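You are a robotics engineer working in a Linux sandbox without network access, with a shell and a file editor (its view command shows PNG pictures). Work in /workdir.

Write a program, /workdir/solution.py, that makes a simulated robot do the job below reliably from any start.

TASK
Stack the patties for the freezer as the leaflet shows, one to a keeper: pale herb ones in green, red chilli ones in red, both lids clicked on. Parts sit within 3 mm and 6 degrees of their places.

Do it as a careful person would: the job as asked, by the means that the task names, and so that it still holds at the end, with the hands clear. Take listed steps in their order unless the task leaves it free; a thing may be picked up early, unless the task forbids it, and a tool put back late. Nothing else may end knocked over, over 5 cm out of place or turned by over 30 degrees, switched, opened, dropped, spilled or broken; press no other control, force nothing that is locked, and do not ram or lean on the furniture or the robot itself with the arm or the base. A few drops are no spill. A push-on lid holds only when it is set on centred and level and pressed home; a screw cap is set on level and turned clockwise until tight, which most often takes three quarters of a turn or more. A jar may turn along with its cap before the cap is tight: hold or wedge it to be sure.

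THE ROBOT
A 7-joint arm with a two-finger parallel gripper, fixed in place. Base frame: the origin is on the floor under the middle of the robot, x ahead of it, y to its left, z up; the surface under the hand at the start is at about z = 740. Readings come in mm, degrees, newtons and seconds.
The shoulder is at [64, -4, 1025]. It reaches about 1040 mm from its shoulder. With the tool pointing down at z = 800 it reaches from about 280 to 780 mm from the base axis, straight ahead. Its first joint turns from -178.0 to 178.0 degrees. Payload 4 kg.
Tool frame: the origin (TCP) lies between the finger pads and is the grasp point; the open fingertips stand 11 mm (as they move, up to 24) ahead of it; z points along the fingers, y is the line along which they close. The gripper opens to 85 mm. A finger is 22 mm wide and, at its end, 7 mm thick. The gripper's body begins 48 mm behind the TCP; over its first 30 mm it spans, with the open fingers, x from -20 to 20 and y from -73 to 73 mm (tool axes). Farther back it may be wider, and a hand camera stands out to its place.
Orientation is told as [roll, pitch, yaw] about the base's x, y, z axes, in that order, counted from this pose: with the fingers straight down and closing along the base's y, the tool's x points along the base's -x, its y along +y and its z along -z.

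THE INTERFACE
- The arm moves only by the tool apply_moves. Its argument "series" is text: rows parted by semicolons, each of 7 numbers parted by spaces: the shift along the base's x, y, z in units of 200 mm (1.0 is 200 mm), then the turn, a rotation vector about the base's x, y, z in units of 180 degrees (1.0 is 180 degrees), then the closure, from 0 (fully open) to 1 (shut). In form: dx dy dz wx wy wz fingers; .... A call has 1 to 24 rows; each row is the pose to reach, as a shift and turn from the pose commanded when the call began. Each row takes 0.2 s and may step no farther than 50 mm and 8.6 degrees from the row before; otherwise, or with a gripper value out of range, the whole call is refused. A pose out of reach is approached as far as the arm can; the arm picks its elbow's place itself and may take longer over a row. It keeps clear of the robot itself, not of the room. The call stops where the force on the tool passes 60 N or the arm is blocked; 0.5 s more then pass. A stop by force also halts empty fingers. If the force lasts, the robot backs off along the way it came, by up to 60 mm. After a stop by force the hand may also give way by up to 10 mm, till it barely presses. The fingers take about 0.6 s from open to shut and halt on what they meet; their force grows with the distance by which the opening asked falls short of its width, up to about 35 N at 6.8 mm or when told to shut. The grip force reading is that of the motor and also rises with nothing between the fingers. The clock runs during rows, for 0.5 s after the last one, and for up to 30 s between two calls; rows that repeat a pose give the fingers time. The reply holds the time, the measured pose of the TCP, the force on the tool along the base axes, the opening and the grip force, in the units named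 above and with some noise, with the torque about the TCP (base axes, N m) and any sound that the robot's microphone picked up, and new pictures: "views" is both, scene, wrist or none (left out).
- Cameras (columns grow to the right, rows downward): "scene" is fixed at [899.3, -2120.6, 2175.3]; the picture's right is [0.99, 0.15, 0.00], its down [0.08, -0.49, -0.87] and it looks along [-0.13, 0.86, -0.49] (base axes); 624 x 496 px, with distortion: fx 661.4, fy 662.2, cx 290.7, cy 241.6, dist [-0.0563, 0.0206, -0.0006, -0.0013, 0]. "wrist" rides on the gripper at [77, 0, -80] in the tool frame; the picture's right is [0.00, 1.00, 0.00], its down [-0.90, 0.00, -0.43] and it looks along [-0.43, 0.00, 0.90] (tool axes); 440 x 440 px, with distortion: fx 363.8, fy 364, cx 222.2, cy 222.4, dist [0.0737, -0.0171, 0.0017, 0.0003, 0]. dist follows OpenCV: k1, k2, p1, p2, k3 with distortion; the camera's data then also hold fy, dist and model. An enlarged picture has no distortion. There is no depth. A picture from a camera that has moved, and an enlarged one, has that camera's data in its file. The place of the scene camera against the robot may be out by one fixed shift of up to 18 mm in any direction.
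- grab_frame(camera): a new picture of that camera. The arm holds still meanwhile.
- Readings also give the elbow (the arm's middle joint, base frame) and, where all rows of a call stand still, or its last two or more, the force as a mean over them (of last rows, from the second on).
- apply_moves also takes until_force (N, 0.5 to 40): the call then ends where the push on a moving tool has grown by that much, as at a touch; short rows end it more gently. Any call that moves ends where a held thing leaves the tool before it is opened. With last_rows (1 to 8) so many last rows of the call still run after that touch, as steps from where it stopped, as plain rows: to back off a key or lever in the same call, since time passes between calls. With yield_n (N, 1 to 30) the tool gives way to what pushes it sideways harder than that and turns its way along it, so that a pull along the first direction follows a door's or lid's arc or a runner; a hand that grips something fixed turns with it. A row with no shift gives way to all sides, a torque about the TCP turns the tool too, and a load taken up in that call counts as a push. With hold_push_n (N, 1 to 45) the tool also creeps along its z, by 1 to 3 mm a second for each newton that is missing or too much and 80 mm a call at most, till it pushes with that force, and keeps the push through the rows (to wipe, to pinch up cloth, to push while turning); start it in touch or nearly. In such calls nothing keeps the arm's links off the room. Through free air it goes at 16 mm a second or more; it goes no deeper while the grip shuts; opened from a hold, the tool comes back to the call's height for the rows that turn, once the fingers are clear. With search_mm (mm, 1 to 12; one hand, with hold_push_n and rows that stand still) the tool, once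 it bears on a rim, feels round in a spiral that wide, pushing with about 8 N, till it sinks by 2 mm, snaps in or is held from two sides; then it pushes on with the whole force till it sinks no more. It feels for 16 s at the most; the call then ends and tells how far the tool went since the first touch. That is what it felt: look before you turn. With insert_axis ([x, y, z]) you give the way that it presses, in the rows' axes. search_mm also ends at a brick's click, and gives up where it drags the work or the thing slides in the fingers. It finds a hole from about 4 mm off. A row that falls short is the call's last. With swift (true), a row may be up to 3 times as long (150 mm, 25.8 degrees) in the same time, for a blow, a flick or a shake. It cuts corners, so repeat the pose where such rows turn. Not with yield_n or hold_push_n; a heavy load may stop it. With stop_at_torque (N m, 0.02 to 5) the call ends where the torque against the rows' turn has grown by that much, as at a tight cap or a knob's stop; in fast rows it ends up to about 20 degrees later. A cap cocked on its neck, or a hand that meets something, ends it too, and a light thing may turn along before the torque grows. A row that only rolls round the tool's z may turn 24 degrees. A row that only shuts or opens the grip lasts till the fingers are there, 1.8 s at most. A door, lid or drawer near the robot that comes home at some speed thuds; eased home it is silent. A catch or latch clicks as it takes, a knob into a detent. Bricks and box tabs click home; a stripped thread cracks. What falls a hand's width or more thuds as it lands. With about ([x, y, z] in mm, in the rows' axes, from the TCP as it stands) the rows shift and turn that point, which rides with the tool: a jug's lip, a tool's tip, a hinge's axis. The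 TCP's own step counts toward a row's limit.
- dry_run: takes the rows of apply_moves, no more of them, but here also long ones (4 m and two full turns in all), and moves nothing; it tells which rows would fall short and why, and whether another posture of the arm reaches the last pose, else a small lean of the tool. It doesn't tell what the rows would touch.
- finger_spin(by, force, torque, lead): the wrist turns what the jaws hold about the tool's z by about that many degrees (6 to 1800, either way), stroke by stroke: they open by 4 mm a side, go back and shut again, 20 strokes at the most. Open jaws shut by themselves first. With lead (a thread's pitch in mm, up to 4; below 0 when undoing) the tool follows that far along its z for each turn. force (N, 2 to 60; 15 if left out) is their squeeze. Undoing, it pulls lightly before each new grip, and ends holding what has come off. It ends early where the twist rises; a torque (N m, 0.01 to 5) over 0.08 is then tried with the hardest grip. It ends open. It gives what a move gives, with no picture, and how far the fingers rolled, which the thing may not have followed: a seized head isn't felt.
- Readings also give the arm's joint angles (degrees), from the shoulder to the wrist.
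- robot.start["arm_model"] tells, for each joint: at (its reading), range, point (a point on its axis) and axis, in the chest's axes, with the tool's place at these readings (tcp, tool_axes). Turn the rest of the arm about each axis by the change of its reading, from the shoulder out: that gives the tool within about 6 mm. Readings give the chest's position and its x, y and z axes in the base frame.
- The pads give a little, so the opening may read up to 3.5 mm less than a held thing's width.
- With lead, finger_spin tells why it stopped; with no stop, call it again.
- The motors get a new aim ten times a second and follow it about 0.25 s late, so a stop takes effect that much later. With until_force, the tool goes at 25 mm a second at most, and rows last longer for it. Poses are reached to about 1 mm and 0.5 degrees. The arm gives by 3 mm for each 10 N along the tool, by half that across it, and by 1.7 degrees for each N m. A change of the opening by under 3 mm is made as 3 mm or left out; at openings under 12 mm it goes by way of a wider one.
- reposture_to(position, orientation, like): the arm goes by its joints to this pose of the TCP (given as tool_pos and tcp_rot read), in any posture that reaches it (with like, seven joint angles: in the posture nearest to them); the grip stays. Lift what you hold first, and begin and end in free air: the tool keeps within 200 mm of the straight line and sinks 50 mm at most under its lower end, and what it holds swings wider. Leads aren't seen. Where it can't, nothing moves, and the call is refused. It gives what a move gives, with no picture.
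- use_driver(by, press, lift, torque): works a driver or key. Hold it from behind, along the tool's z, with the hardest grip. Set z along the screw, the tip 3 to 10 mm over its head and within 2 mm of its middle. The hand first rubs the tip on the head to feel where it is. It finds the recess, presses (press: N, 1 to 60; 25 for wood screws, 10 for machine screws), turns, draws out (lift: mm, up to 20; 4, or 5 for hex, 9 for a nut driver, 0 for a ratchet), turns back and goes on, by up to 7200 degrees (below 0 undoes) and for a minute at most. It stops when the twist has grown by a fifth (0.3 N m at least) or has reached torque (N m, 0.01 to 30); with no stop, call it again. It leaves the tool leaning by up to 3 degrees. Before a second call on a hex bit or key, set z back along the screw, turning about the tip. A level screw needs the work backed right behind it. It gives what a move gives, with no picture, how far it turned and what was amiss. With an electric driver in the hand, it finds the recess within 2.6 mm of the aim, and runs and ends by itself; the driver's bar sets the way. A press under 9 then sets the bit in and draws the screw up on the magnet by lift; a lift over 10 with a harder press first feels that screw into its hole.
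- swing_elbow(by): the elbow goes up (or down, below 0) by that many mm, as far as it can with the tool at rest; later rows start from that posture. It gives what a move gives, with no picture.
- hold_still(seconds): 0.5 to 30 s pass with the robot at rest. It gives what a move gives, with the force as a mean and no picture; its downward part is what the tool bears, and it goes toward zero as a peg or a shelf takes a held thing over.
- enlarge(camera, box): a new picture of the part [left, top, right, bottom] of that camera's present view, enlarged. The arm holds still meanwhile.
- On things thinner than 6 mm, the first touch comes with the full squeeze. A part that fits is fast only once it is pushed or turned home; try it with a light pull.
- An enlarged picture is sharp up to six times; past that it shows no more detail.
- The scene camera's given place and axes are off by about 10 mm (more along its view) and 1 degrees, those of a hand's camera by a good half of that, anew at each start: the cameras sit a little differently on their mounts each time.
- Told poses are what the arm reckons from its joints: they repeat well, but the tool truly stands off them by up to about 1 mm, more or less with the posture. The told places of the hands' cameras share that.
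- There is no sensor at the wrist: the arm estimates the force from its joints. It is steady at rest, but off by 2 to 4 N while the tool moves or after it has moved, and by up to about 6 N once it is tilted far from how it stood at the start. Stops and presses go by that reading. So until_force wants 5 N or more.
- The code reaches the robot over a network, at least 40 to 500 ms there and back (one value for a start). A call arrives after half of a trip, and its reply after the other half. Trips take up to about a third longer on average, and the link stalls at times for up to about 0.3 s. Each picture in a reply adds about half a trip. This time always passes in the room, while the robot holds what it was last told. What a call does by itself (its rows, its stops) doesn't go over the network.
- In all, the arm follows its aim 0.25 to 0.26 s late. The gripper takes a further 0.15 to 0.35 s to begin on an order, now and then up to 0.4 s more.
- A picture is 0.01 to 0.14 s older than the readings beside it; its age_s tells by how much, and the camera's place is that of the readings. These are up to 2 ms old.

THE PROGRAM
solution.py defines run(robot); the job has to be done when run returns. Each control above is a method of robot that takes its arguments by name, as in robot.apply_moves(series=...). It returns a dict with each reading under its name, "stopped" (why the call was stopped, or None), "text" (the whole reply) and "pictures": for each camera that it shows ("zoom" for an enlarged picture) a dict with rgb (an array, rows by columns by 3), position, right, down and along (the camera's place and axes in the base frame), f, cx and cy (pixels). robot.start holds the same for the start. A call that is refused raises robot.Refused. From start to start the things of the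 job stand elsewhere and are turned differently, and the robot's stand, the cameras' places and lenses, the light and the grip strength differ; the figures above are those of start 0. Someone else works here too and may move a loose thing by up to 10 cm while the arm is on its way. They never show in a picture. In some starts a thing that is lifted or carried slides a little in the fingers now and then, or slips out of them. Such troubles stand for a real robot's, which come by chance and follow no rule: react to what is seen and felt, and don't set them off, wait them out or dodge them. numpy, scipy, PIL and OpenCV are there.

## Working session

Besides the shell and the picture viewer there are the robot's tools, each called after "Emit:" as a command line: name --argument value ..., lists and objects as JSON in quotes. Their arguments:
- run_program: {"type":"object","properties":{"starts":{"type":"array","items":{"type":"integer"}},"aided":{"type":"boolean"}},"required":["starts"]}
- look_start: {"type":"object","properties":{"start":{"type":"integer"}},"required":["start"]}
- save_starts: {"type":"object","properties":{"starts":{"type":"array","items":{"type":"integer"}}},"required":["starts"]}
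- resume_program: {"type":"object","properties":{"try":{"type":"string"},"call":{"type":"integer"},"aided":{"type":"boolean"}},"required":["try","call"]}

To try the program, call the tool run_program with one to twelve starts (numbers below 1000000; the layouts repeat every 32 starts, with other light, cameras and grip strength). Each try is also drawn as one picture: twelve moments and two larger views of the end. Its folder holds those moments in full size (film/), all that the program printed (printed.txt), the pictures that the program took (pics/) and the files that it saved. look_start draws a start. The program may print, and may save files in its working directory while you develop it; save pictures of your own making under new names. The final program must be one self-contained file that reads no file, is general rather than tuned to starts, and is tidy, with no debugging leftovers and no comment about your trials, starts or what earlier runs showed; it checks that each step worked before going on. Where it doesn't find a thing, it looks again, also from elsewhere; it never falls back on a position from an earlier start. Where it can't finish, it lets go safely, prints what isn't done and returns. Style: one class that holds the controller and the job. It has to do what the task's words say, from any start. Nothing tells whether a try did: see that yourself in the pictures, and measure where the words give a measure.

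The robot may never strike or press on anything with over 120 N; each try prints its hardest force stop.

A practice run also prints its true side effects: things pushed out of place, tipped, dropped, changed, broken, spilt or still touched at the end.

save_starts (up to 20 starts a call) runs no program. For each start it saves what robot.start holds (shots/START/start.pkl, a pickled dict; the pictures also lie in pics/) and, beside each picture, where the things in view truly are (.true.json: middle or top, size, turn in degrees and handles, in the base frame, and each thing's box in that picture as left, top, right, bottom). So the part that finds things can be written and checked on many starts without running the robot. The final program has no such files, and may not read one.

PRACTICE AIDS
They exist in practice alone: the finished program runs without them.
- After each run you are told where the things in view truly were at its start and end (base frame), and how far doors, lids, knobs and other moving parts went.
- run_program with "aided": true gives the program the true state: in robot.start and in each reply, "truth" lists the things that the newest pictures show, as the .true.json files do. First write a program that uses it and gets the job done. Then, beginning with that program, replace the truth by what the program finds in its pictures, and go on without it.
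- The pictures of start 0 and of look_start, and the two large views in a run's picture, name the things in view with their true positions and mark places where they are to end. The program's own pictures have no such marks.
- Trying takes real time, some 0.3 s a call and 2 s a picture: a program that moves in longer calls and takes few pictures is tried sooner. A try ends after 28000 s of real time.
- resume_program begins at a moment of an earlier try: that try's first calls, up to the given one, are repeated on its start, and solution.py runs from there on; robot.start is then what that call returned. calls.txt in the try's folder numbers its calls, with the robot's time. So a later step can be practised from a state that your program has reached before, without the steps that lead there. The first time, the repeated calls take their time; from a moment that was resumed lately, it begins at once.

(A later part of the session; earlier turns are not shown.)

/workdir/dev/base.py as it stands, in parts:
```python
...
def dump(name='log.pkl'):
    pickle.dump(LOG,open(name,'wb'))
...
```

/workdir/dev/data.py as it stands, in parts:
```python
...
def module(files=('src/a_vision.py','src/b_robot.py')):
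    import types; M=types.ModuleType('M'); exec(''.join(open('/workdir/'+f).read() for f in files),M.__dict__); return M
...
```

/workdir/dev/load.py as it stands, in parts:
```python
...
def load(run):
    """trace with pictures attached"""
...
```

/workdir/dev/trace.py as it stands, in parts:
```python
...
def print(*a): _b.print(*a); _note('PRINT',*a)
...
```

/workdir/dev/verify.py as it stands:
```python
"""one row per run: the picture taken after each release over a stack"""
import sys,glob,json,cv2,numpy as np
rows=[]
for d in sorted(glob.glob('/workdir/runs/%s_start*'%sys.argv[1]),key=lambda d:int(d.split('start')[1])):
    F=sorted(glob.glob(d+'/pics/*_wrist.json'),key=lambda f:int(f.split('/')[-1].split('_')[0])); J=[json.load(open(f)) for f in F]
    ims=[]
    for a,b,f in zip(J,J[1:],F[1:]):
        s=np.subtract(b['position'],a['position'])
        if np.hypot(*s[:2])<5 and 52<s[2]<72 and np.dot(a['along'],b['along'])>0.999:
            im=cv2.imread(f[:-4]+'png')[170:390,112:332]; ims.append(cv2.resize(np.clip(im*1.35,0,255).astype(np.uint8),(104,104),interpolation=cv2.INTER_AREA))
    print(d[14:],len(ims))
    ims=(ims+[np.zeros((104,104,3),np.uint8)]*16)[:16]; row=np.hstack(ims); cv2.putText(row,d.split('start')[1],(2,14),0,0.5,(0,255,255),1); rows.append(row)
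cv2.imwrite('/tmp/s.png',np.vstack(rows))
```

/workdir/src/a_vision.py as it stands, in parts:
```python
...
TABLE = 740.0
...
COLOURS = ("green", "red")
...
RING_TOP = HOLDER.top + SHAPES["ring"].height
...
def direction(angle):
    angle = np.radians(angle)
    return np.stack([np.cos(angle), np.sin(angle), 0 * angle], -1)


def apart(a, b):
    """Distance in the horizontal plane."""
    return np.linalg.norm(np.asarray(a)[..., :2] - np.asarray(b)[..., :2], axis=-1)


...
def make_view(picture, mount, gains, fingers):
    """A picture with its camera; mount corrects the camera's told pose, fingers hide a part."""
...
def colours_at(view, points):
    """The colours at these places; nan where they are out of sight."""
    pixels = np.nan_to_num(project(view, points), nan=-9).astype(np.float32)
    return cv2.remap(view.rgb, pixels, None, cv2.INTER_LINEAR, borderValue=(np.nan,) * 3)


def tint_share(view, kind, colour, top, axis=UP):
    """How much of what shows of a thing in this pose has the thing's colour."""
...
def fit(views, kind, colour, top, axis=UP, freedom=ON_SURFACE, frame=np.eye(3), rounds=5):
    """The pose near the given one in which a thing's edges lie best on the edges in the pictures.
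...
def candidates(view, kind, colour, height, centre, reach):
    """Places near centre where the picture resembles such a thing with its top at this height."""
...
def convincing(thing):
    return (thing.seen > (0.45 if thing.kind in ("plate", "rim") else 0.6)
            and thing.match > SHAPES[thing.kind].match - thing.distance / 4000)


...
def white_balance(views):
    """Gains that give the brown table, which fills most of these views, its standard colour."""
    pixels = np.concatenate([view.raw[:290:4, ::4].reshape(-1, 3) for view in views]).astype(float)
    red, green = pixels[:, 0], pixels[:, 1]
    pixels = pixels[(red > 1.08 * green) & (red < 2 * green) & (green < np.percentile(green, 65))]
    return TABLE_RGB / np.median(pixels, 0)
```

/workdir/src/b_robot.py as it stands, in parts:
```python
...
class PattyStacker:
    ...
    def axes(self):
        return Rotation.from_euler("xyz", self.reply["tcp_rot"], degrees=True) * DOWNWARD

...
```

View /tmp/s.png

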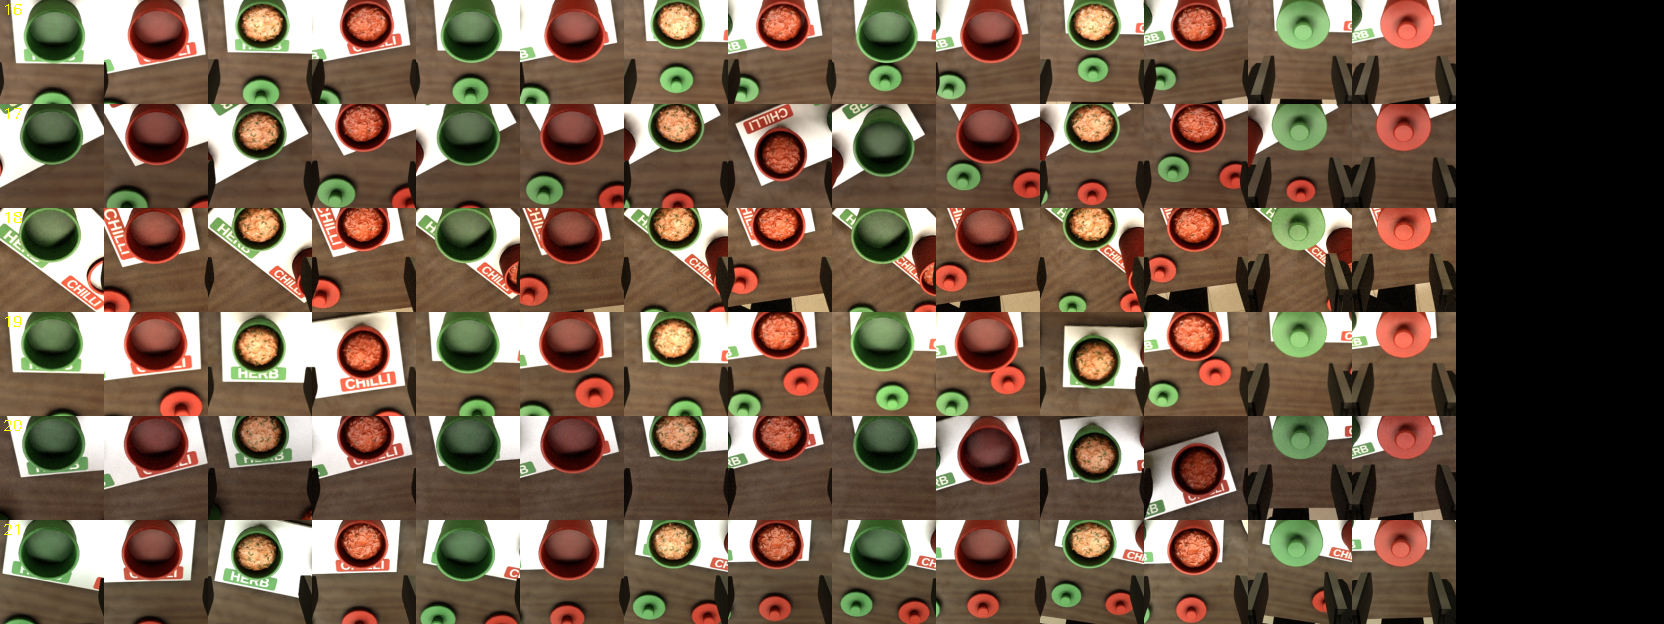

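View /workdir/runs/037_start21/film.png

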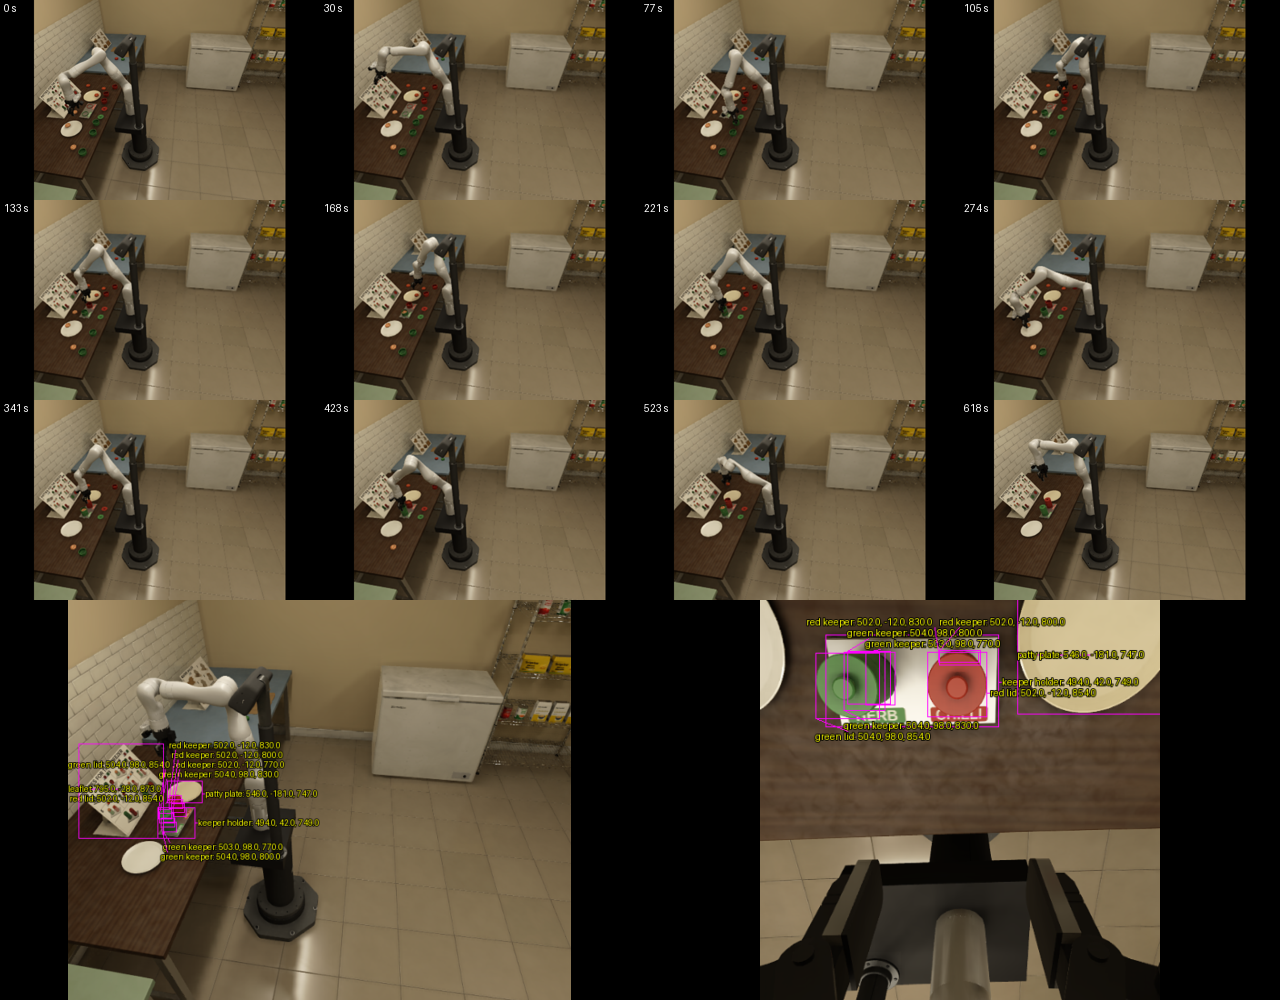

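Emit:
run_program --starts '[22,23,24,25,26,27,28,29,30,31]'

```text
start 22: the program ran to its end; ended at 634 s after 321 calls; force stops 0; side effects: none; picture: runs/038_start22/film.png
truly, at the start (base frame, mm): keeper holder middle [574.0, 280.0, 749.0], turned -60.0 degrees; green keeper middle [324.0, 284.0, 758.0], turned 145.0 degrees; herb patty middle [192.0, 514.0, 749.0], turned 30.0 degrees; green keeper middle [247.0, 355.0, 758.0], turned -163.0 degrees; herb patty middle [370.0, 447.0, 754.0], turned -126.0 degrees; green keeper middle [102.0, 441.0, 758.0], turned 158.0 degrees; herb patty middle [235.0, 225.0, 749.0], turned -90.0 degrees; red keeper middle [403.0, 95.0, 758.0], turned 32.0 degrees; chilli patty middle [846.0, -45.0, 749.0], turned -153.0 degrees; red keeper middle [633.0, -43.0, 758.0], turned 46.0 degrees; chilli patty middle [857.0, 224.0, 749.0], turned -1.0 degrees; red keeper middle [715.0, -127.0, 758.0], turned -37.0 degrees; chilli patty middle [709.0, 137.0, 754.0], turned -77.0 degrees; green lid middle [419.0, 208.0, 752.0], turned 74.0 degrees; red lid middle [524.0, 76.0, 752.0], turned 127.0 degrees; patty plate middle [739.0, 98.0, 747.0], turned 143.0 degrees
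truly, at the end (base frame, mm): keeper holder middle [574.0, 280.0, 749.0], turned -60.0 degrees; green keeper middle [554.0, 332.0, 770.0], turned 132.0 degrees; green keeper middle [554.0, 332.0, 800.0], turned 169.0 degrees; green keeper middle [555.0, 333.0, 830.0], turned 112.0 degrees; red keeper middle [609.0, 236.0, 770.0], turned 40.0 degrees; red keeper middle [610.0, 236.0, 800.0], turned 75.0 degrees; red keeper middle [610.0, 237.0, 830.0], turned -6.0 degrees; green lid middle [555.0, 333.0, 854.0], turned 79.0 degrees; red lid middle [610.0, 237.0, 854.0], turned 141.0 degrees
Both stacks are filled and closed.

start 23: the program ran to its end; ended at 664 s after 279 calls; force stops 0; side effects: none; picture: runs/038_start23/film.png
truly, at the start (base frame, mm): keeper holder middle [536.0, 379.0, 749.0], turned -46.0 degrees; green keeper middle [349.0, 325.0, 758.0], turned 28.0 degrees; herb patty middle [338.0, 699.0, 749.0], turned 126.0 degrees; green keeper middle [288.0, 418.0, 758.0], turned 0.0 degrees; herb patty middle [269.0, 616.0, 749.0], turned -98.0 degrees; green keeper middle [197.0, 490.0, 758.0], turned -104.0 degrees; herb patty middle [449.0, 531.0, 754.0], turned 171.0 degrees; red keeper middle [546.0, 134.0, 758.0], turned 123.0 degrees; chilli patty middle [875.0, -17.0, 749.0], turned -21.0 degrees; red keeper middle [626.0, 82.0, 758.0], turned 118.0 degrees; chilli patty middle [731.0, 46.0, 749.0], turned -8.0 degrees; red keeper middle [717.0, -59.0, 758.0], turned -132.0 degrees; chilli patty middle [667.0, 441.0, 749.0], turned 52.0 degrees; green lid middle [407.0, 254.0, 752.0], turned -25.0 degrees; red lid middle [470.0, 187.0, 752.0], turned 137.0 degrees; patty plate middle [771.0, 191.0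, 747.0], turned 135.0 degrees
truly, at the end (base frame, mm): keeper holder middle [536.0, 379.0, 749.0], turned -46.0 degrees; green keeper middle [503.0, 425.0, 770.0], turned 24.0 degrees; green keeper middle [503.0, 426.0, 800.0], turned -13.0 degrees; green keeper middle [503.0, 427.0, 830.0], turned -136.0 degrees; red keeper middle [580.0, 345.0, 770.0], turned 139.0 degrees; red keeper middle [581.0, 345.0, 800.0], turned 142.0 degrees; red keeper middle [581.0, 345.0, 830.0], turned -93.0 degrees; green lid middle [503.0, 427.0, 854.0], turned -17.0 degrees; red lid middle [581.0, 345.0, 854.0], turned 146.0 degrees
green keeper: it slipped out of the fingers
Both stacks are filled and closed.

start 24: the program ran to its end; ended at 563 s after 267 calls; force stops 0; side effects: none; picture: runs/038_start24/film.png
truly, at the start (base frame, mm): keeper holder middle [491.0, 312.0, 749.0], turned 37.0 degrees; green keeper middle [299.0, 305.0, 758.0], turned 136.0 degrees; herb patty middle [225.0, 416.0, 749.0], turned -43.0 degrees; green keeper middle [199.0, 323.0, 758.0], turned -143.0 degrees; herb patty middle [458.0, 495.0, 749.0], turned 106.0 degrees; green keeper middle [99.0, 545.0, 758.0], turned -132.0 degrees; herb patty middle [520.0, 571.0, 749.0], turned 140.0 degrees; red keeper middle [568.0, -81.0, 758.0], turned -49.0 degrees; chilli patty middle [493.0, 94.0, 749.0], turned 129.0 degrees; red keeper middle [564.0, 35.0, 758.0], turned 127.0 degrees; chilli patty middle [739.0, 89.0, 754.0], turned 139.0 degrees; red keeper middle [729.0, -155.0, 758.0], turned -150.0 degrees; chilli patty middle [625.0, 251.0, 749.0], turned 131.0 degrees; green lid middle [352.0, 211.0, 752.0], turned 31.0 degrees; red lid middle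 [536.0, 174.0, 752.0], turned 151.0 degrees
truly, at the end (base frame, mm): keeper holder middle [491.0, 312.0, 749.0], turned 37.0 degrees; green keeper middle [443.0, 286.0, 770.0], turned 121.0 degrees; green keeper middle [443.0, 285.0, 800.0], turned -173.0 degrees; green keeper middle [443.0, 284.0, 830.0], turned 180.0 degrees; red keeper middle [532.0, 352.0, 800.0], turned -53.0 degrees; red keeper middle [531.0, 352.0, 770.0], turned 110.0 degrees; red keeper middle [532.0, 352.0, 830.0], turned -151.0 degrees; green lid middle [443.0, 284.0, 854.0], turned 65.0 degrees; red lid middle [532.0, 352.0, 854.0], turned 117.0 degrees
Both stacks are filled and closed.

start 25: the program ran to its end; ended at 590 s after 306 calls; force stops 0; side effects: none; picture: runs/038_start25/film.png
truly, at the start (base frame, mm): keeper holder middle [498.0, -71.0, 749.0], turned -85.0 degrees; green keeper middle [336.0, 134.0, 758.0], turned 100.0 degrees; herb patty middle [382.0, 7.0, 749.0], turned 13.0 degrees; green keeper middle [366.0, 379.0, 758.0], turned 151.0 degrees; herb patty middle [641.0, 158.0, 749.0], turned 92.0 degrees; green keeper middle [381.0, 252.0, 758.0], turned 86.0 degrees; herb patty middle [650.0, 303.0, 749.0], turned -13.0 degrees; red keeper middle [318.0, -166.0, 758.0], turned -81.0 degrees; chilli patty middle [446.0, -447.0, 749.0], turned 64.0 degrees; red keeper middle [320.0, -285.0, 758.0], turned -42.0 degrees; chilli patty middle [619.0, -124.0, 749.0], turned -179.0 degrees; red keeper middle [354.0, -424.0, 758.0], turned -84.0 degrees; chilli patty middle [614.0, -456.0, 749.0], turned 4.0 degrees; green lid middle [314.0, -75.0, 752.0], turned 104.0 degrees; red lid middle [618.0, 58.0, 752.0], turned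 106.0 degrees; patty plate middle [530.0, -310.0, 747.0], turned 90.0 degrees
truly, at the end (base frame, mm): keeper holder middle [498.0, -71.0, 749.0], turned -85.0 degrees; green keeper middle [501.0, -16.0, 770.0], turned 73.0 degrees; green keeper middle [502.0, -15.0, 830.0], turned 98.0 degrees; green keeper middle [501.0, -15.0, 800.0], turned 47.0 degrees; red keeper middle [511.0, -125.0, 770.0], turned -69.0 degrees; red keeper middle [512.0, -125.0, 800.0], turned -10.0 degrees; red keeper middle [513.0, -125.0, 830.0], turned -49.0 degrees; green lid middle [502.0, -15.0, 854.0], turned 119.0 degrees; red lid middle [513.0, -125.0, 854.0], turned 85.0 degrees; patty plate middle [530.0, -310.0, 747.0], turned 90.0 degrees
Both stacks are filled and closed.

start 26: the program ran to its end; ended at 554 s after 263 calls; force stops 0; side effects: none; picture: runs/038_start26/film.png
truly, at the start (base frame, mm): keeper holder middle [524.0, 311.0, 749.0], turned -47.0 degrees; green keeper middle [314.0, 367.0, 758.0], turned 51.0 degrees; herb patty middle [568.0, 464.0, 749.0], turned 56.0 degrees; green keeper middle [148.0, 533.0, 758.0], turned -52.0 degrees; herb patty middle [653.0, 391.0, 749.0], turned -69.0 degrees; green keeper middle [241.0, 437.0, 758.0], turned 19.0 degrees; herb patty middle [223.0, 602.0, 749.0], turned 140.0 degrees; red keeper middle [724.0, -70.0, 758.0], turned 2.0 degrees; chilli patty middle [782.0, 153.0, 754.0], turned -123.0 degrees; red keeper middle [591.0, 41.0, 758.0], turned 155.0 degrees; chilli patty middle [910.0, 220.0, 749.0], turned -139.0 degrees; chilli patty middle [721.0, 307.0, 749.0], turned -154.0 degrees; green lid middle [428.0, 232.0, 752.0], turned 173.0 degrees; red lid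 middle [492.0, 154.0, 752.0], turned 52.0 degrees; patty plate middle [368.0, 523.0, 747.0], turned 135.0 degrees
truly, at the end (base frame, mm): keeper holder middle [524.0, 311.0, 749.0], turned -47.0 degrees; green keeper middle [493.0, 357.0, 770.0], turned 35.0 degrees; green keeper middle [493.0, 359.0, 830.0], turned -93.0 degrees; green keeper middle [493.0, 358.0, 800.0], turned -10.0 degrees; red keeper middle [568.0, 277.0, 800.0], turned 36.0 degrees; red keeper middle [568.0, 277.0, 770.0], turned 178.0 degrees; red keeper middle [569.0, 277.0, 830.0], turned -169.0 degrees; green lid middle [493.0, 359.0, 854.0], turned -163.0 degrees; red lid middle [569.0, 277.0, 854.0], turned 60.0 degrees
Both stacks are filled and closed.

start 27: the program ran to its end; ended at 505 s after 268 calls; force stops 0; side effects: none; picture: runs/038_start27/film.png
truly, at the start (base frame, mm): keeper holder middle [512.0, 243.0, 749.0], turned -41.0 degrees; green keeper middle [332.0, 262.0, 758.0], turned 135.0 degrees; herb patty middle [333.0, 467.0, 754.0], turned 160.0 degrees; green keeper middle [241.0, 305.0, 758.0], turned 129.0 degrees; herb patty middle [231.0, 564.0, 749.0], turned 12.0 degrees; green keeper middle [175.0, 397.0, 758.0], turned 143.0 degrees; herb patty middle [421.0, 438.0, 754.0], turned 131.0 degrees; red keeper middle [547.0, 378.0, 758.0], turned 45.0 degrees; chilli patty middle [609.0, 84.0, 749.0], turned -63.0 degrees; red keeper middle [773.0, -131.0, 758.0], turned -112.0 degrees; chilli patty middle [569.0, 12.0, 749.0], turned 60.0 degrees; red keeper middle [646.0, -62.0, 758.0], turned -146.0 degrees; chilli patty middle [661.0, 261.0, 749.0], turned 14.0 degrees; green lid middle [398.0, 139.0, 752.0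], turned -31.0 degrees; red lid middle [460.0, 59.0, 752.0], turned -125.0 degrees
truly, at the end (base frame, mm): keeper holder middle [512.0, 243.0, 749.0], turned -41.0 degrees; green keeper middle [476.0, 285.0, 770.0], turned 125.0 degrees; green keeper middle [477.0, 285.0, 800.0], turned 105.0 degrees; green keeper middle [477.0, 285.0, 830.0], turned 104.0 degrees; red keeper middle [559.0, 213.0, 770.0], turned 31.0 degrees; red keeper middle [559.0, 214.0, 830.0], turned -78.0 degrees; red keeper middle [559.0, 213.0, 800.0], turned -115.0 degrees; green lid middle [477.0, 285.0, 854.0], turned -25.0 degrees; red lid middle [559.0, 214.0, 854.0], turned -110.0 degrees
Both stacks are filled and closed.

start 28: the program ran to its end; ended at 604 s after 271 calls; force stops 0; side effects: none; picture: runs/038_start28/film.png
truly, at the start (base frame, mm): keeper holder middle [607.0, -124.0, 749.0], turned 86.0 degrees; green keeper middle [526.0, 308.0, 758.0], turned -7.0 degrees; herb patty middle [344.0, 50.0, 749.0], turned 121.0 degrees; green keeper middle [340.0, 188.0, 758.0], turned 30.0 degrees; herb patty middle [665.0, 197.0, 749.0], turned 21.0 degrees; green keeper middle [373.0, 285.0, 758.0], turned -4.0 degrees; herb patty middle [565.0, 145.0, 754.0], turned -130.0 degrees; red keeper middle [491.0, -248.0, 758.0], turned 83.0 degrees; chilli patty middle [408.0, -575.0, 749.0], turned -56.0 degrees; red keeper middle [319.0, -382.0, 758.0], turned 110.0 degrees; chilli patty middle [573.0, -549.0, 749.0], turned 92.0 degrees; red keeper middle [352.0, -483.0, 758.0], turned 16.0 degrees; chilli patty middle [450.0, -139.0, 749.0], turned 23.0 degrees; green lid middle [359.0, -142.0, 752.0], turned 117.0 degrees;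 red lid middle [387.0, -250.0, 752.0], turned -124.0 degrees; patty plate middle [530.0, 110.0, 747.0], turned 90.0 degrees
truly, at the end (base frame, mm): keeper holder middle [607.0, -124.0, 749.0], turned 86.0 degrees; green keeper middle [595.0, -178.0, 770.0], turned -22.0 degrees; red keeper middle [603.0, -69.0, 770.0], turned 105.0 degrees; red keeper middle [604.0, -69.0, 800.0], turned 158.0 degrees; red keeper middle [605.0, -69.0, 830.0], turned 67.0 degrees; red lid middle [605.0, -69.0, 854.0], turned -94.0 degrees; patty plate middle [530.0, 110.0, 747.0], turned 90.0 degrees
Both stacks are filled and closed.

start 29: the program ran to its end; ended at 511 s after 266 calls; force stops 0; side effects: none; picture: runs/038_start29/film.png
truly, at the start (base frame, mm): keeper holder middle [490.0, 278.0, 749.0], turned -45.0 degrees; green keeper middle [207.0, 297.0, 758.0], turned 31.0 degrees; herb patty middle [300.0, 353.0, 749.0], turned -66.0 degrees; green keeper middle [204.0, 628.0, 758.0], turned 109.0 degrees; herb patty middle [523.0, 420.0, 749.0], turned -121.0 degrees; green keeper middle [324.0, 235.0, 758.0], turned 23.0 degrees; herb patty middle [106.0, 438.0, 749.0], turned 120.0 degrees; red keeper middle [825.0, -24.0, 758.0], turned 38.0 degrees; chilli patty middle [586.0, -100.0, 749.0], turned 122.0 degrees; red keeper middle [530.0, -40.0, 758.0], turned 125.0 degrees; chilli patty middle [718.0, -124.0, 749.0], turned -117.0 degrees; red keeper middle [634.0, -15.0, 758.0], turned 136.0 degrees; chilli patty middle [555.0, 57.0, 749.0], turned -98.0 degrees; green lid middle [613.0, 319.0, 752.0], turned 175.0 degrees; red lid middle [462.0, 106.0, 752.0], turned 44.0 degrees; patty plate middle [700.0, 120.0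, 747.0], turned 135.0 degrees
truly, at the end (base frame, mm): keeper holder middle [490.0, 278.0, 749.0], turned -45.0 degrees; green keeper middle [457.0, 323.0, 800.0], turned 5.0 degrees; green keeper middle [457.0, 323.0, 830.0], turned 72.0 degrees; green keeper middle [457.0, 322.0, 770.0], turned 21.0 degrees; red keeper middle [536.0, 244.0, 830.0], turned 65.0 degrees; red keeper middle [536.0, 244.0, 800.0], turned 153.0 degrees; red keeper middle [535.0, 244.0, 770.0], turned 165.0 degrees; green lid middle [457.0, 323.0, 854.0], turned -171.0 degrees; red lid middle [536.0, 244.0, 854.0], turned 55.0 degrees
Both stacks are filled and closed.

start 30: the program ran to its end; ended at 73 s after 27 calls; force stops 0; side effects: none; picture: runs/038_start30/film.png
truly, at the start (base frame, mm): keeper holder middle [455.0, 338.0, 749.0], turned -29.0 degrees; green keeper middle [251.0, 363.0, 758.0], turned 133.0 degrees; herb patty middle [408.0, 664.0, 749.0], turned 46.0 degrees; green keeper middle [191.0, 422.0, 758.0], turned 130.0 degrees; herb patty middle [342.0, 515.0, 754.0], turned -134.0 degrees; green keeper middle [151.0, 523.0, 758.0], turned -19.0 degrees; herb patty middle [228.0, 661.0, 749.0], turned -117.0 degrees; chilli patty middle [620.0, 424.0, 749.0], turned 111.0 degrees; red keeper middle [794.0, 56.0, 758.0], turned -107.0 degrees; chilli patty middle [562.0, 29.0, 749.0], turned -79.0 degrees; chilli patty middle [479.0, 74.0, 749.0], turned 127.0 degrees; green lid middle [562.0, 486.0, 752.0], turned -45.0 degrees; red lid middle [406.0, 179.0, 752.0], turned -45.0 degrees; patty plate middle [332.0, 559.0, 747.0], turned 135.0 degrees
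truly, at the end (base frame, mm): keeper holder middle [455.0, 338.0, 749.0], turned -29.0 degrees; green keeper middle [251.0, 363.0, 758.0], turned 133.0 degrees; herb patty middle [408.0, 664.0, 749.0], turned 46.0 degrees; green keeper middle [191.0, 422.0, 758.0], turned 130.0 degrees; herb patty middle [342.0, 515.0, 754.0], turned -134.0 degrees; green keeper middle [151.0, 523.0, 758.0], turned -19.0 degrees; herb patty middle [228.0, 661.0, 749.0], turned -117.0 degrees; chilli patty middle [620.0, 424.0, 749.0], turned 111.0 degrees; red keeper middle [794.0, 56.0, 758.0], turned -107.0 degrees; red keeper middle [703.0, -37.0, 758.0], turned -115.0 degrees; green lid middle [562.0, 486.0, 752.0], turned -45.0 degrees
Stopped: the holder was not found. Not stacked: green keeper, herb patty, green keeper, herb patty, green keeper, herb patty, green lid, red keeper, chilli patty, red keeper, chilli patty, red keeper, chilli patty, red lid.

start 31: the program ran to its end; ended at 522 s after 265 calls; force stops 0; side effects: none; picture: runs/038_start31/film.png
truly, at the start (base frame, mm): keeper holder middle [473.0, -143.0, 749.0], turned -89.0 degrees; green keeper middle [359.0, 8.0, 758.0], turned -66.0 degrees; herb patty middle [672.0, 190.0, 749.0], turned -67.0 degrees; green keeper middle [344.0, 111.0, 758.0], turned 70.0 degrees; herb patty middle [501.0, 308.0, 749.0], turned 143.0 degrees; green keeper middle [408.0, 301.0, 758.0], turned 60.0 degrees; herb patty middle [536.0, 74.0, 754.0], turned 53.0 degrees; red keeper middle [370.0, -300.0, 758.0], turned 90.0 degrees; chilli patty middle [293.0, -281.0, 749.0], turned -77.0 degrees; red keeper middle [372.0, -381.0, 758.0], turned 90.0 degrees; chilli patty middle [626.0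, -67.0, 749.0], turned -174.0 degrees; red keeper middle [333.0, -501.0, 758.0], turned 155.0 degrees; chilli patty middle [647.0, -254.0, 749.0], turned -95.0 degrees; green lid middle [366.0, -98.0, 752.0], turned 1.0 degrees; red lid middle [352.0, -197.0, 752.0], turned 102.0 degrees; patty plate middle [530.0, -410.0, 747.0], turned 90.0 degrees
truly, at the end (base frame, mm): keeper holder middle [473.0, -143.0, 749.0], turned -89.0 degrees; green keeper middle [480.0, -89.0, 770.0], turned -96.0 degrees; green keeper middle [480.0, -89.0, 800.0], turned 37.0 degrees; green keeper middle [480.0, -90.0, 830.0], turned 7.0 degrees; red keeper middle [482.0, -199.0, 770.0], turned 109.0 degrees; red keeper middle [483.0, -199.0, 800.0], turned 119.0 degrees; red keeper middle [483.0, -199.0, 830.0], turned -170.0 degrees; green lid middle [480.0, -90.0, 854.0], turned 24.0 degrees; red lid middle [483.0, -199.0, 854.0], turned 111.0 degrees
Both stacks are filled and closed.
```

```bash
cd /workdir/dev && python3 verify.py 038 && cp /tmp/s.png /tmp/v.png && python3 - <<'E'
import glob,cv2,numpy as np
F=sorted(glob.glob('/workdir/runs/038_start30/pics/*_wrist.png'))[1:]
ims=[]
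for f in F:
    im=cv2.resize(cv2.imread(f),(260,260),interpolation=cv2.INTER_AREA); cv2.putText(im,f[-13:-10],(2,14),0,0.5,(0,255,255),1); ims.append(im)
while len(ims)%6: ims.append(ims[0]*0)
cv2.imwrite('/tmp/s.png',np.vstack([np.hstack(ims[i:i+6]) for i in range(0,len(ims),6)]))
E
```

```text
038_start22 14
038_start23 14
038_start24 14
038_start25 14
038_start26 14
038_start27 14
038_start28 14
038_start29 14
038_start30 0
038_start31 14
```

View /tmp/v.png

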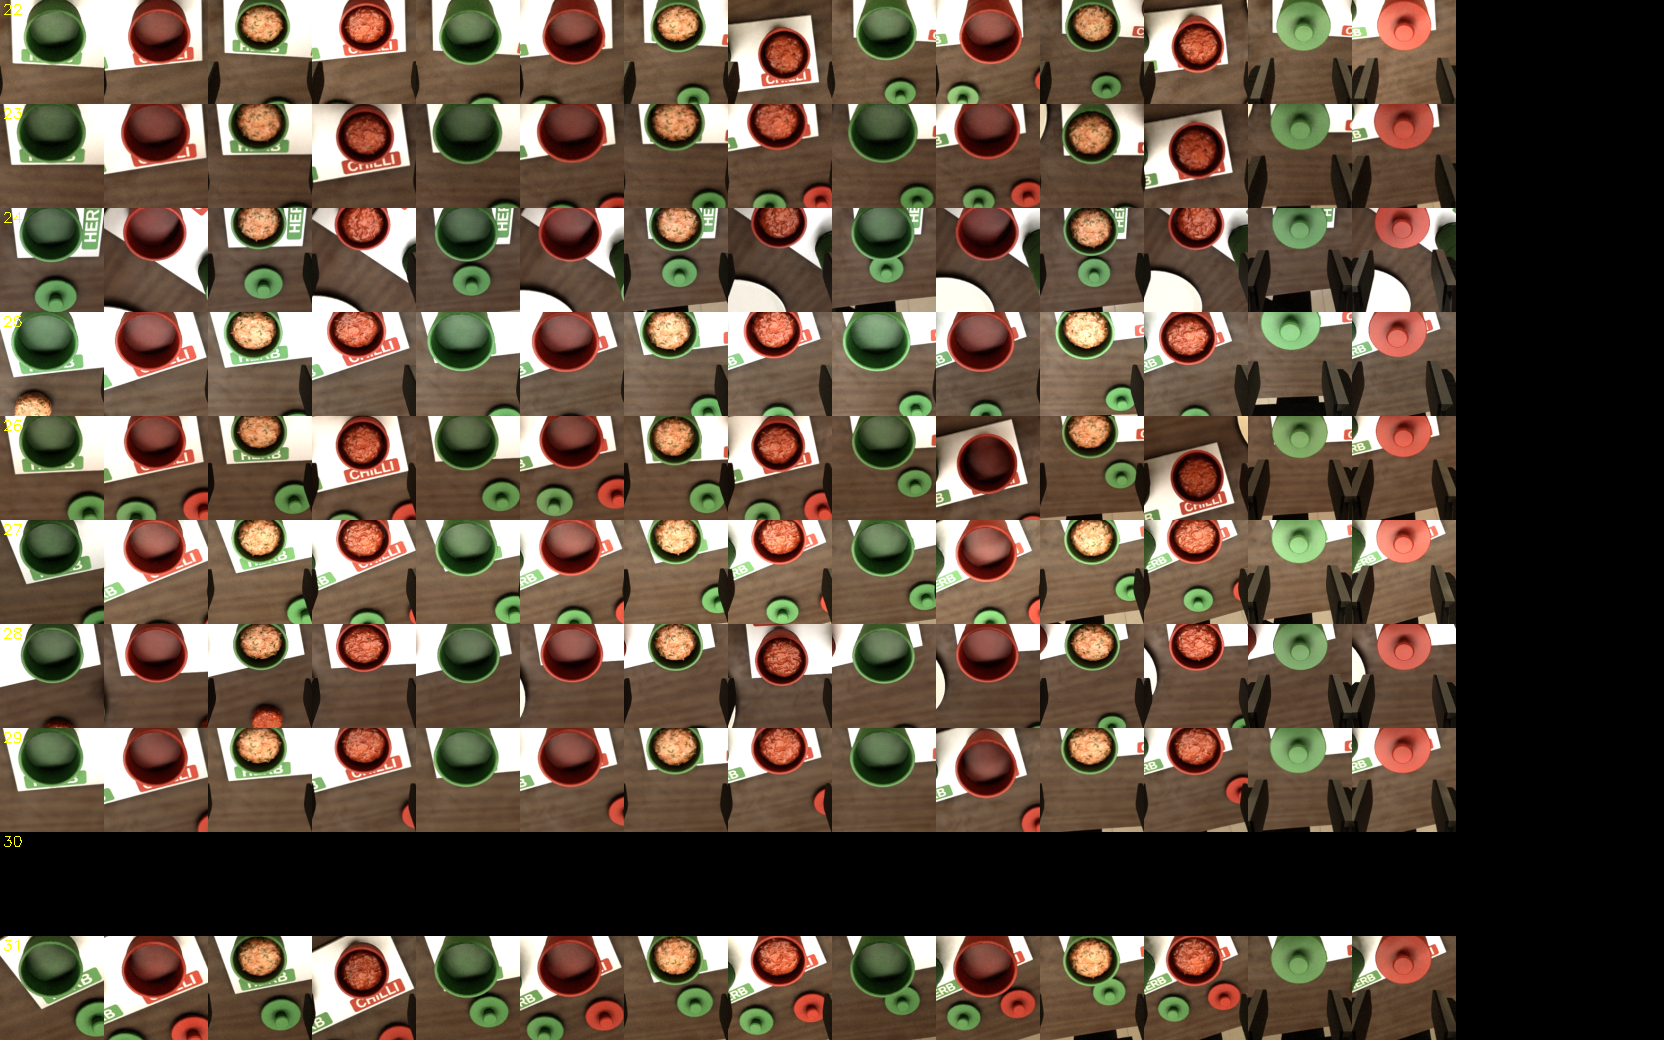

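View /tmp/s.png

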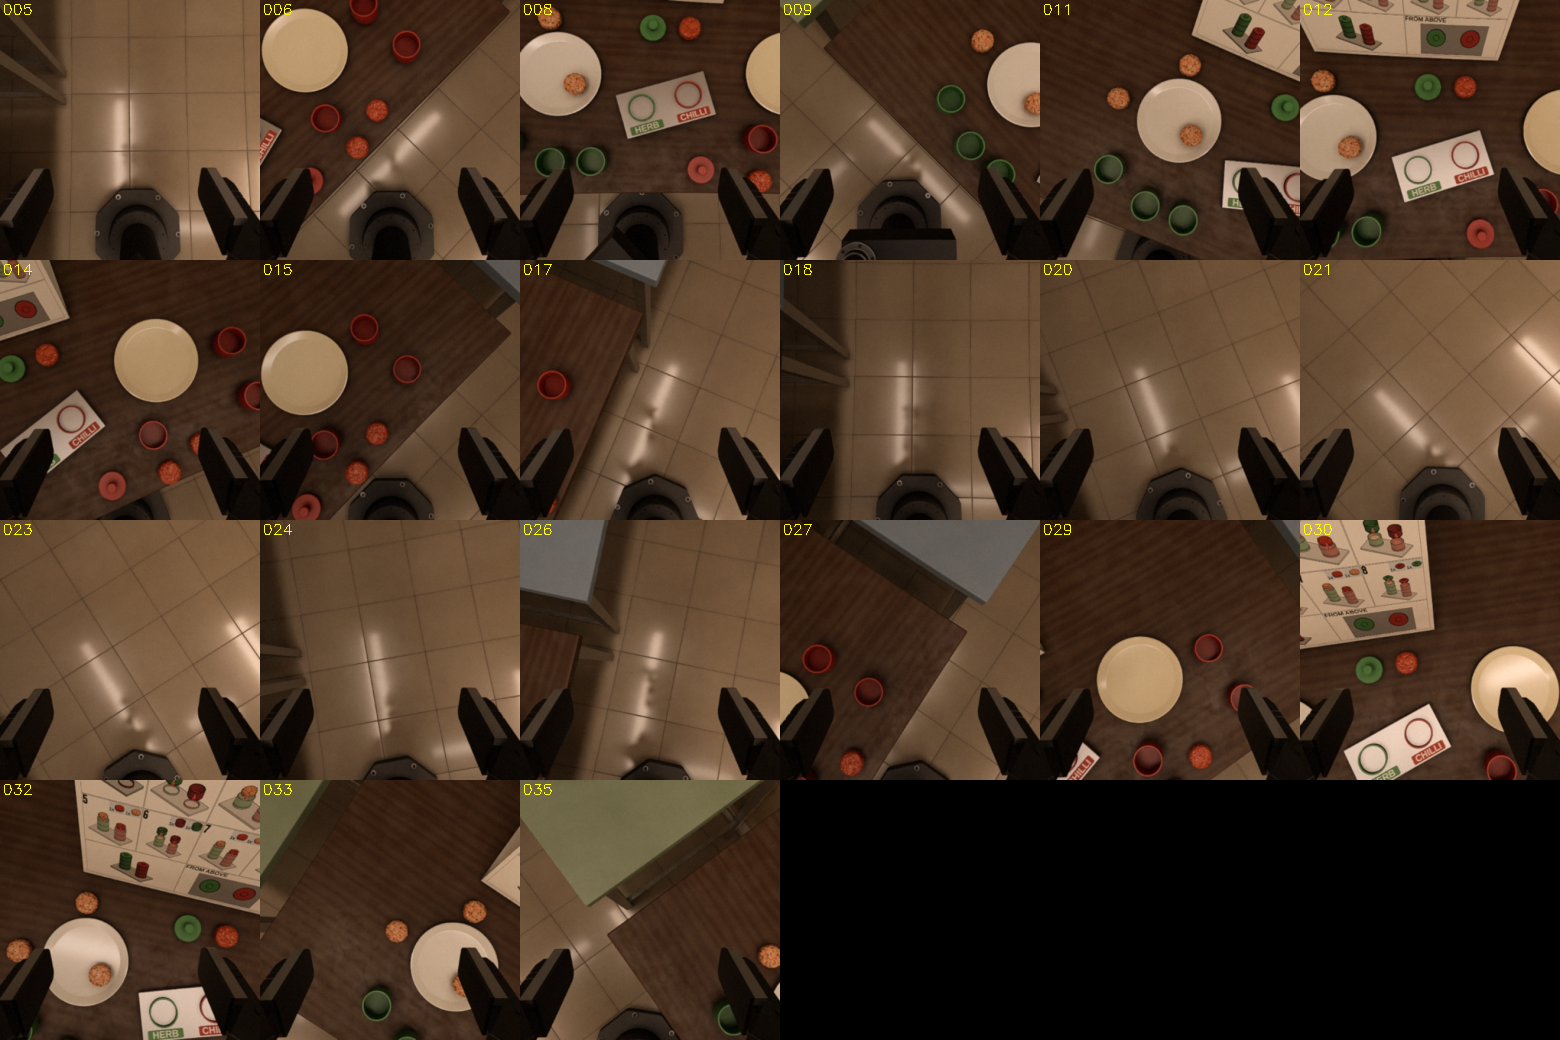

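View /workdir/runs/038_start28/film.png

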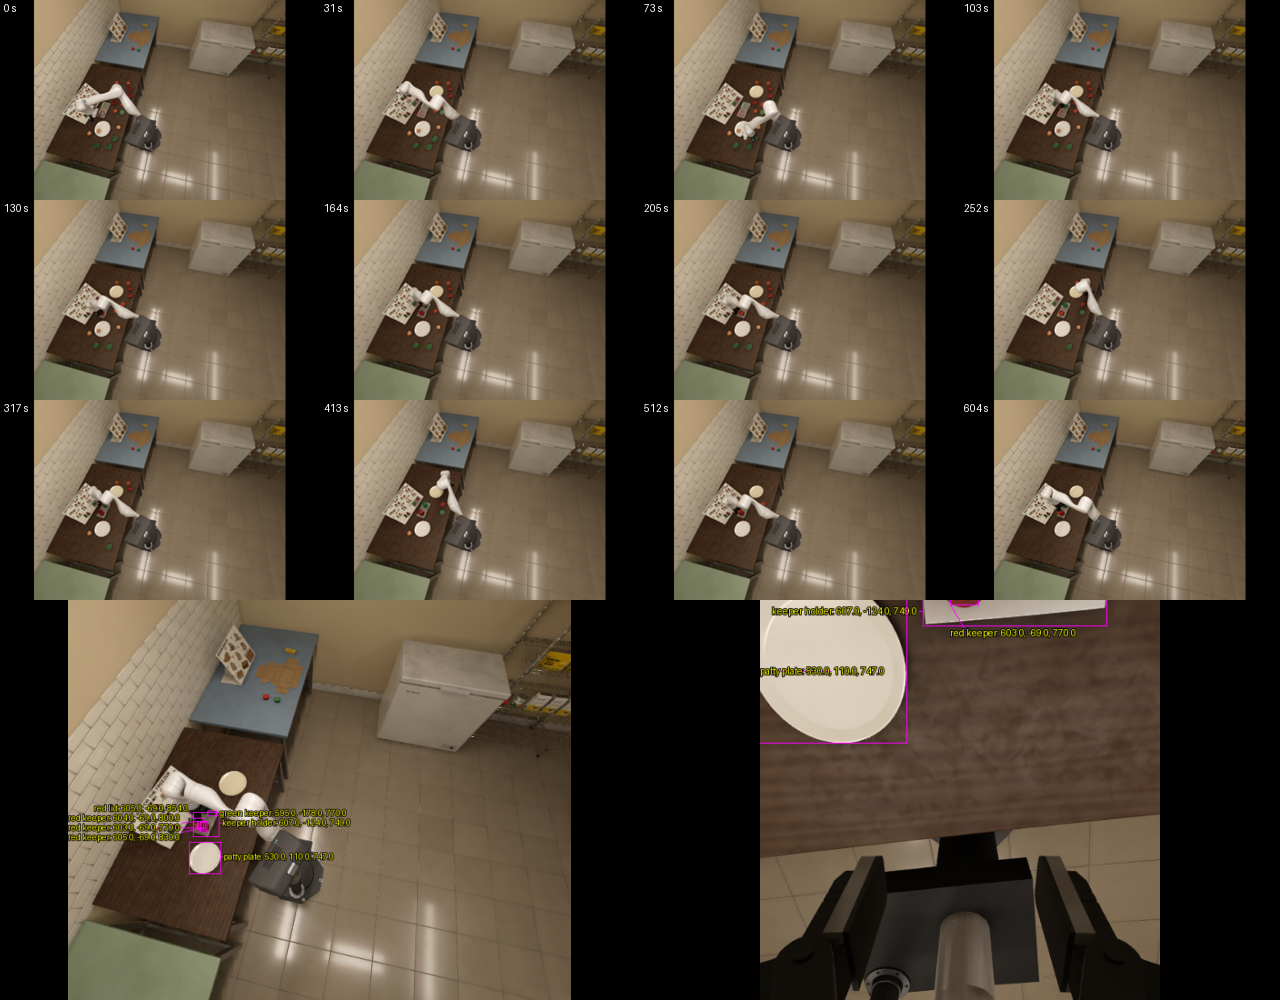

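```bash
cd /workdir/dev && cat > t31.py <<'E'
from data import *
import warnings,json; warnings.simplefilter('ignore')
M=module(); globals().update({k:v for k,v in M.__dict__.items() if not k.startswith('__')})
def raw(f,g=np.ones(3)):
    p=json.load(open(f[:-3]+'json')); p['rgb']=cv2.imread(f)[...,::-1].copy(); return make_view(p,np.zeros(6),g,[])
if __name__=='__main__':
  for n in ('008','012'):
    v=raw('/workdir/runs/038_start30/pics/%s_wrist.png'%n)
    for c in COLOURS:
        for place in candidates(v,'ring',c,RING_TOP,np.array([455.,338,0]),90)[:2]:
            r=fit([v],'ring',c,place,freedom=(8,8,10,0,0,0))
            col=lambda rad:np.nanmedian(colours_at(v,r.top+np.multiply.outer(rad,direction(np.arange(0,360,15)))).reshape(-1,3),0)
            print(n,c,r.top.round(),'match %.2f'%r.match,convincing(r),'tint %.2f inside %.2f'%(tint_share(v,'ring',c,r.top),tint_share(v,'keeper',c,r.top)),col([28.9]).round(),col([6,12,18]).round())
  G=[]
  for d in sorted(glob.glob('/workdir/runs/03[3678]_start*')):
    F=sorted(glob.glob(d+'/pics/*_wrist.png'))
    V=[raw(f) for f in (F[5:8] if 'start30' not in d else F[5:8])]
    G.append(white_balance(V)); print(d[14:],G[-1].round(2),np.log(G[-1]/G[-1][1])[[0,2]].round(2))
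E
OMP_NUM_THREADS=1 python3 t31.py
```

```text
008 green [409. 377. 747.] match 1.00 True tint 0.42 inside 0.00 [80. 87. 51.] [153. 128. 107.]
008 green [503. 324. 752.] match 1.00 True tint 0.00 inside 0.00 [119.  49.  35.] [143. 117.  97.]
008 red [505. 324. 746.] match 1.00 True tint 1.00 inside 0.00 [118.  48.  34.] [143. 117.  97.]
008 red [472. 275. 759.] match 0.48 False tint 0.83 inside 0.00 [121.  60.  45.] [140.  71.  52.]
012 green [411. 377. 745.] match 1.00 True tint 0.00 inside 0.00 [98. 98. 66.] [207. 180. 160.]
012 green [507. 324. 745.] match 1.00 True tint 0.00 inside 0.00 [128.  65.  50.] [201. 174. 154.]
012 red [507. 324. 745.] match 1.00 True tint 1.00 inside 0.00 [128.  66.  50.] [201. 174. 154.]
012 red [450. 318. 753.] match 0.50 False tint 0.38 inside 0.00 [191. 145. 125.] [217. 189. 168.]
033_start64 [1.5  1.59 1.76] [-0.06  0.1 ]
033_start65 [1.09 1.13 1.13] [-0.03  0.  ]
033_start66 [1.06 1.05 1.1 ] [0.01 0.05]
033_start67 [1.62 1.68 1.83] [-0.04  0.09]
033_start69 [1.42 1.48 1.42] [-0.04 -0.04]
033_start74 [1.   1.15 1.29] [-0.14  0.12]
033_start77 [1.27 1.35 1.52] [-0.06  0.12]
033_start79 [1.5  1.48 1.47] [ 0.02 -0.01]
036_start101 [1.35 1.44 1.47] [-0.06  0.02]
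036_start104 [0.94 0.98 0.98] [-0.04 -0.01]
036_start106 [1.35 1.41 1.57] [-0.04  0.11]
036_start109 [0.89 0.93 1.02] [-0.03  0.1 ]
036_start75 [1.24 1.22 1.19] [ 0.02 -0.02]
036_start76 [1.12 1.15 1.26] [-0.02  0.09]
036_start78 [1.27 1.32 1.29] [-0.04 -0.02]
036_start99 [1.24 1.24 1.33] [-0.    0.07]
037_start16 [1.17 1.19 1.26] [-0.02  0.05]
037_start17 [1.5  1.63 1.69] [-0.08  0.04]
037_start18 [1.25 1.35 1.52] [-0.07  0.12]
037_start19 [1.14 1.17 1.29] [-0.03  0.1 ]
037_start20 [1.62 1.68 1.69] [-0.04  0.01]
037_start21 [1.33 1.29 1.38] [0.03 0.06]
038_start22 [1.29 1.35 1.52] [-0.04  0.12]
038_start23 [1.65 1.77 2.  ] [-0.07  0.12]
038_start24 [1.53 1.59 1.57] [-0.04 -0.01]
038_start25 [1.27 1.24 1.26] [0.03 0.01]
038_start26 [1.42 1.59 1.76] [-0.11  0.1 ]
038_start27 [1.06 1.07 1.13] [-0.01  0.05]
038_start28 [1.4  1.48 1.57] [-0.05  0.06]
038_start29 [1.27 1.32 1.42] [-0.04  0.07]
038_start30 [1.56 1.94 2.44] [-0.22  0.23]
038_start31 [1.45 1.55 1.76] [-0.07  0.13]
```

```bash
cd /workdir/dev && cat > t32.py <<'E'
# ring-vs-inside colour for everything that fits as a ring in raw survey pictures
from t31 import *
from multiprocessing import Pool
def job(d):
    out=[]; F=sorted(glob.glob(d+'/pics/*_wrist.png'))[1:13]; n=int(d.split('start')[1])%32
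    H=HOLD[n]; c0=np.array([*H[:2],RING_TOP]); R={'green':c0-55*direction(H[2])+6.5*direction(H[2]+90),'red':c0+55*direction(H[2])+6.5*direction(H[2]+90)}
    for f in F:
        v=raw(f); centre=v.origin+v.axes[:,2]*(v.origin[2]-TABLE)/-v.axes[2,2]
        for c in COLOURS:
            for h in RING_TOP+np.array([-14,0,14]):
                for place in candidates(v,'ring',c,h,centre,350)[:4]:
                    r=fit([v],'ring',c,place,freedom=(8,8,10,0,0,0))
                    if not convincing(r): continue
                    col=lambda rad:np.nanmedian(colours_at(v,r.top+np.multiply.outer(rad,direction(np.arange(0,360,15)))),(0,1))
                    s=np.log(col([28.9])+6)-np.log(col([6,12,18])+6)
                    what=next((k for k in COLOURS if apart(R[k],r.top)<22),'other')
                    out.append((d[14:],f[-13:-10],c,what,s[0]-s[1],s[2],s[1],r.match))
    return out
HOLD={0:(601,324,-133),1:(529,294,-37),2:(470,351,-48),3:(493,-50,-90),5:(624,305,135),8:(593,288,-51),10:(469,-176,-88),11:(565,304,-44),12:(552,377,-34),13:(461,60,-94),14:(551,237,-45),15:(597,439,41),16:(493,-50,-90),17:(514,423,160),18:(473,308,-130),19:(518,423,-44),20:(481,344,-39),21:(494,42,-91),22:(574,280,-60),23:(536,379,-46),24:(491,312,37),25:(498,-71,-85),26:(524,311,-47),27:(512,243,-41),28:(607,-124,86),29:(490,278,-45),30:(455,338,-29),31:(473,-143,-89)}
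R=sum(Pool(2).map(job,sorted(glob.glob('/workdir/runs/03[3678]_start*'))),[])
pickle.dump(R,open('/tmp/t32.pkl','wb'))
for what in ('green','red','other'):
    A=np.array([r[4:] for r in R if r[3]==what and (what=='other' or r[2]==what)]); print(what,len(A)); print(np.nanpercentile(A,[0,1,5,50,95,99,100],axis=0).round(2).T)
E
OMP_NUM_THREADS=1 python3 t32.py
```

```text
green 594
[[-0.46 -0.45 -0.4  -0.26 -0.12 -0.07  0.06]
 [-1.22 -1.04 -0.98 -0.84 -0.52 -0.36  0.08]
 [-0.78 -0.67 -0.61 -0.5  -0.2  -0.08  0.13]
 [ 0.62  0.69  0.74  0.96  1.    1.    1.  ]]
red 595
[[-0.    0.18  0.4   0.65  0.86  0.89  0.91]
 [-2.07 -1.43 -1.24 -1.11 -0.7  -0.42  0.14]
 [-1.94 -1.27 -1.09 -0.98 -0.63 -0.39  0.12]
 [ 0.68  0.7   0.77  0.97  1.    1.    1.  ]]
other 2496
[[-0.97 -0.7  -0.57 -0.04  0.19  0.38  0.78]
 [-1.74 -1.12 -0.78  0.13  0.84  1.35  1.96]
 [-1.42 -1.05 -0.8   0.15  0.65  1.31  1.77]
 [ 0.61  0.62  0.64  0.79  1.    1.    1.  ]]
```

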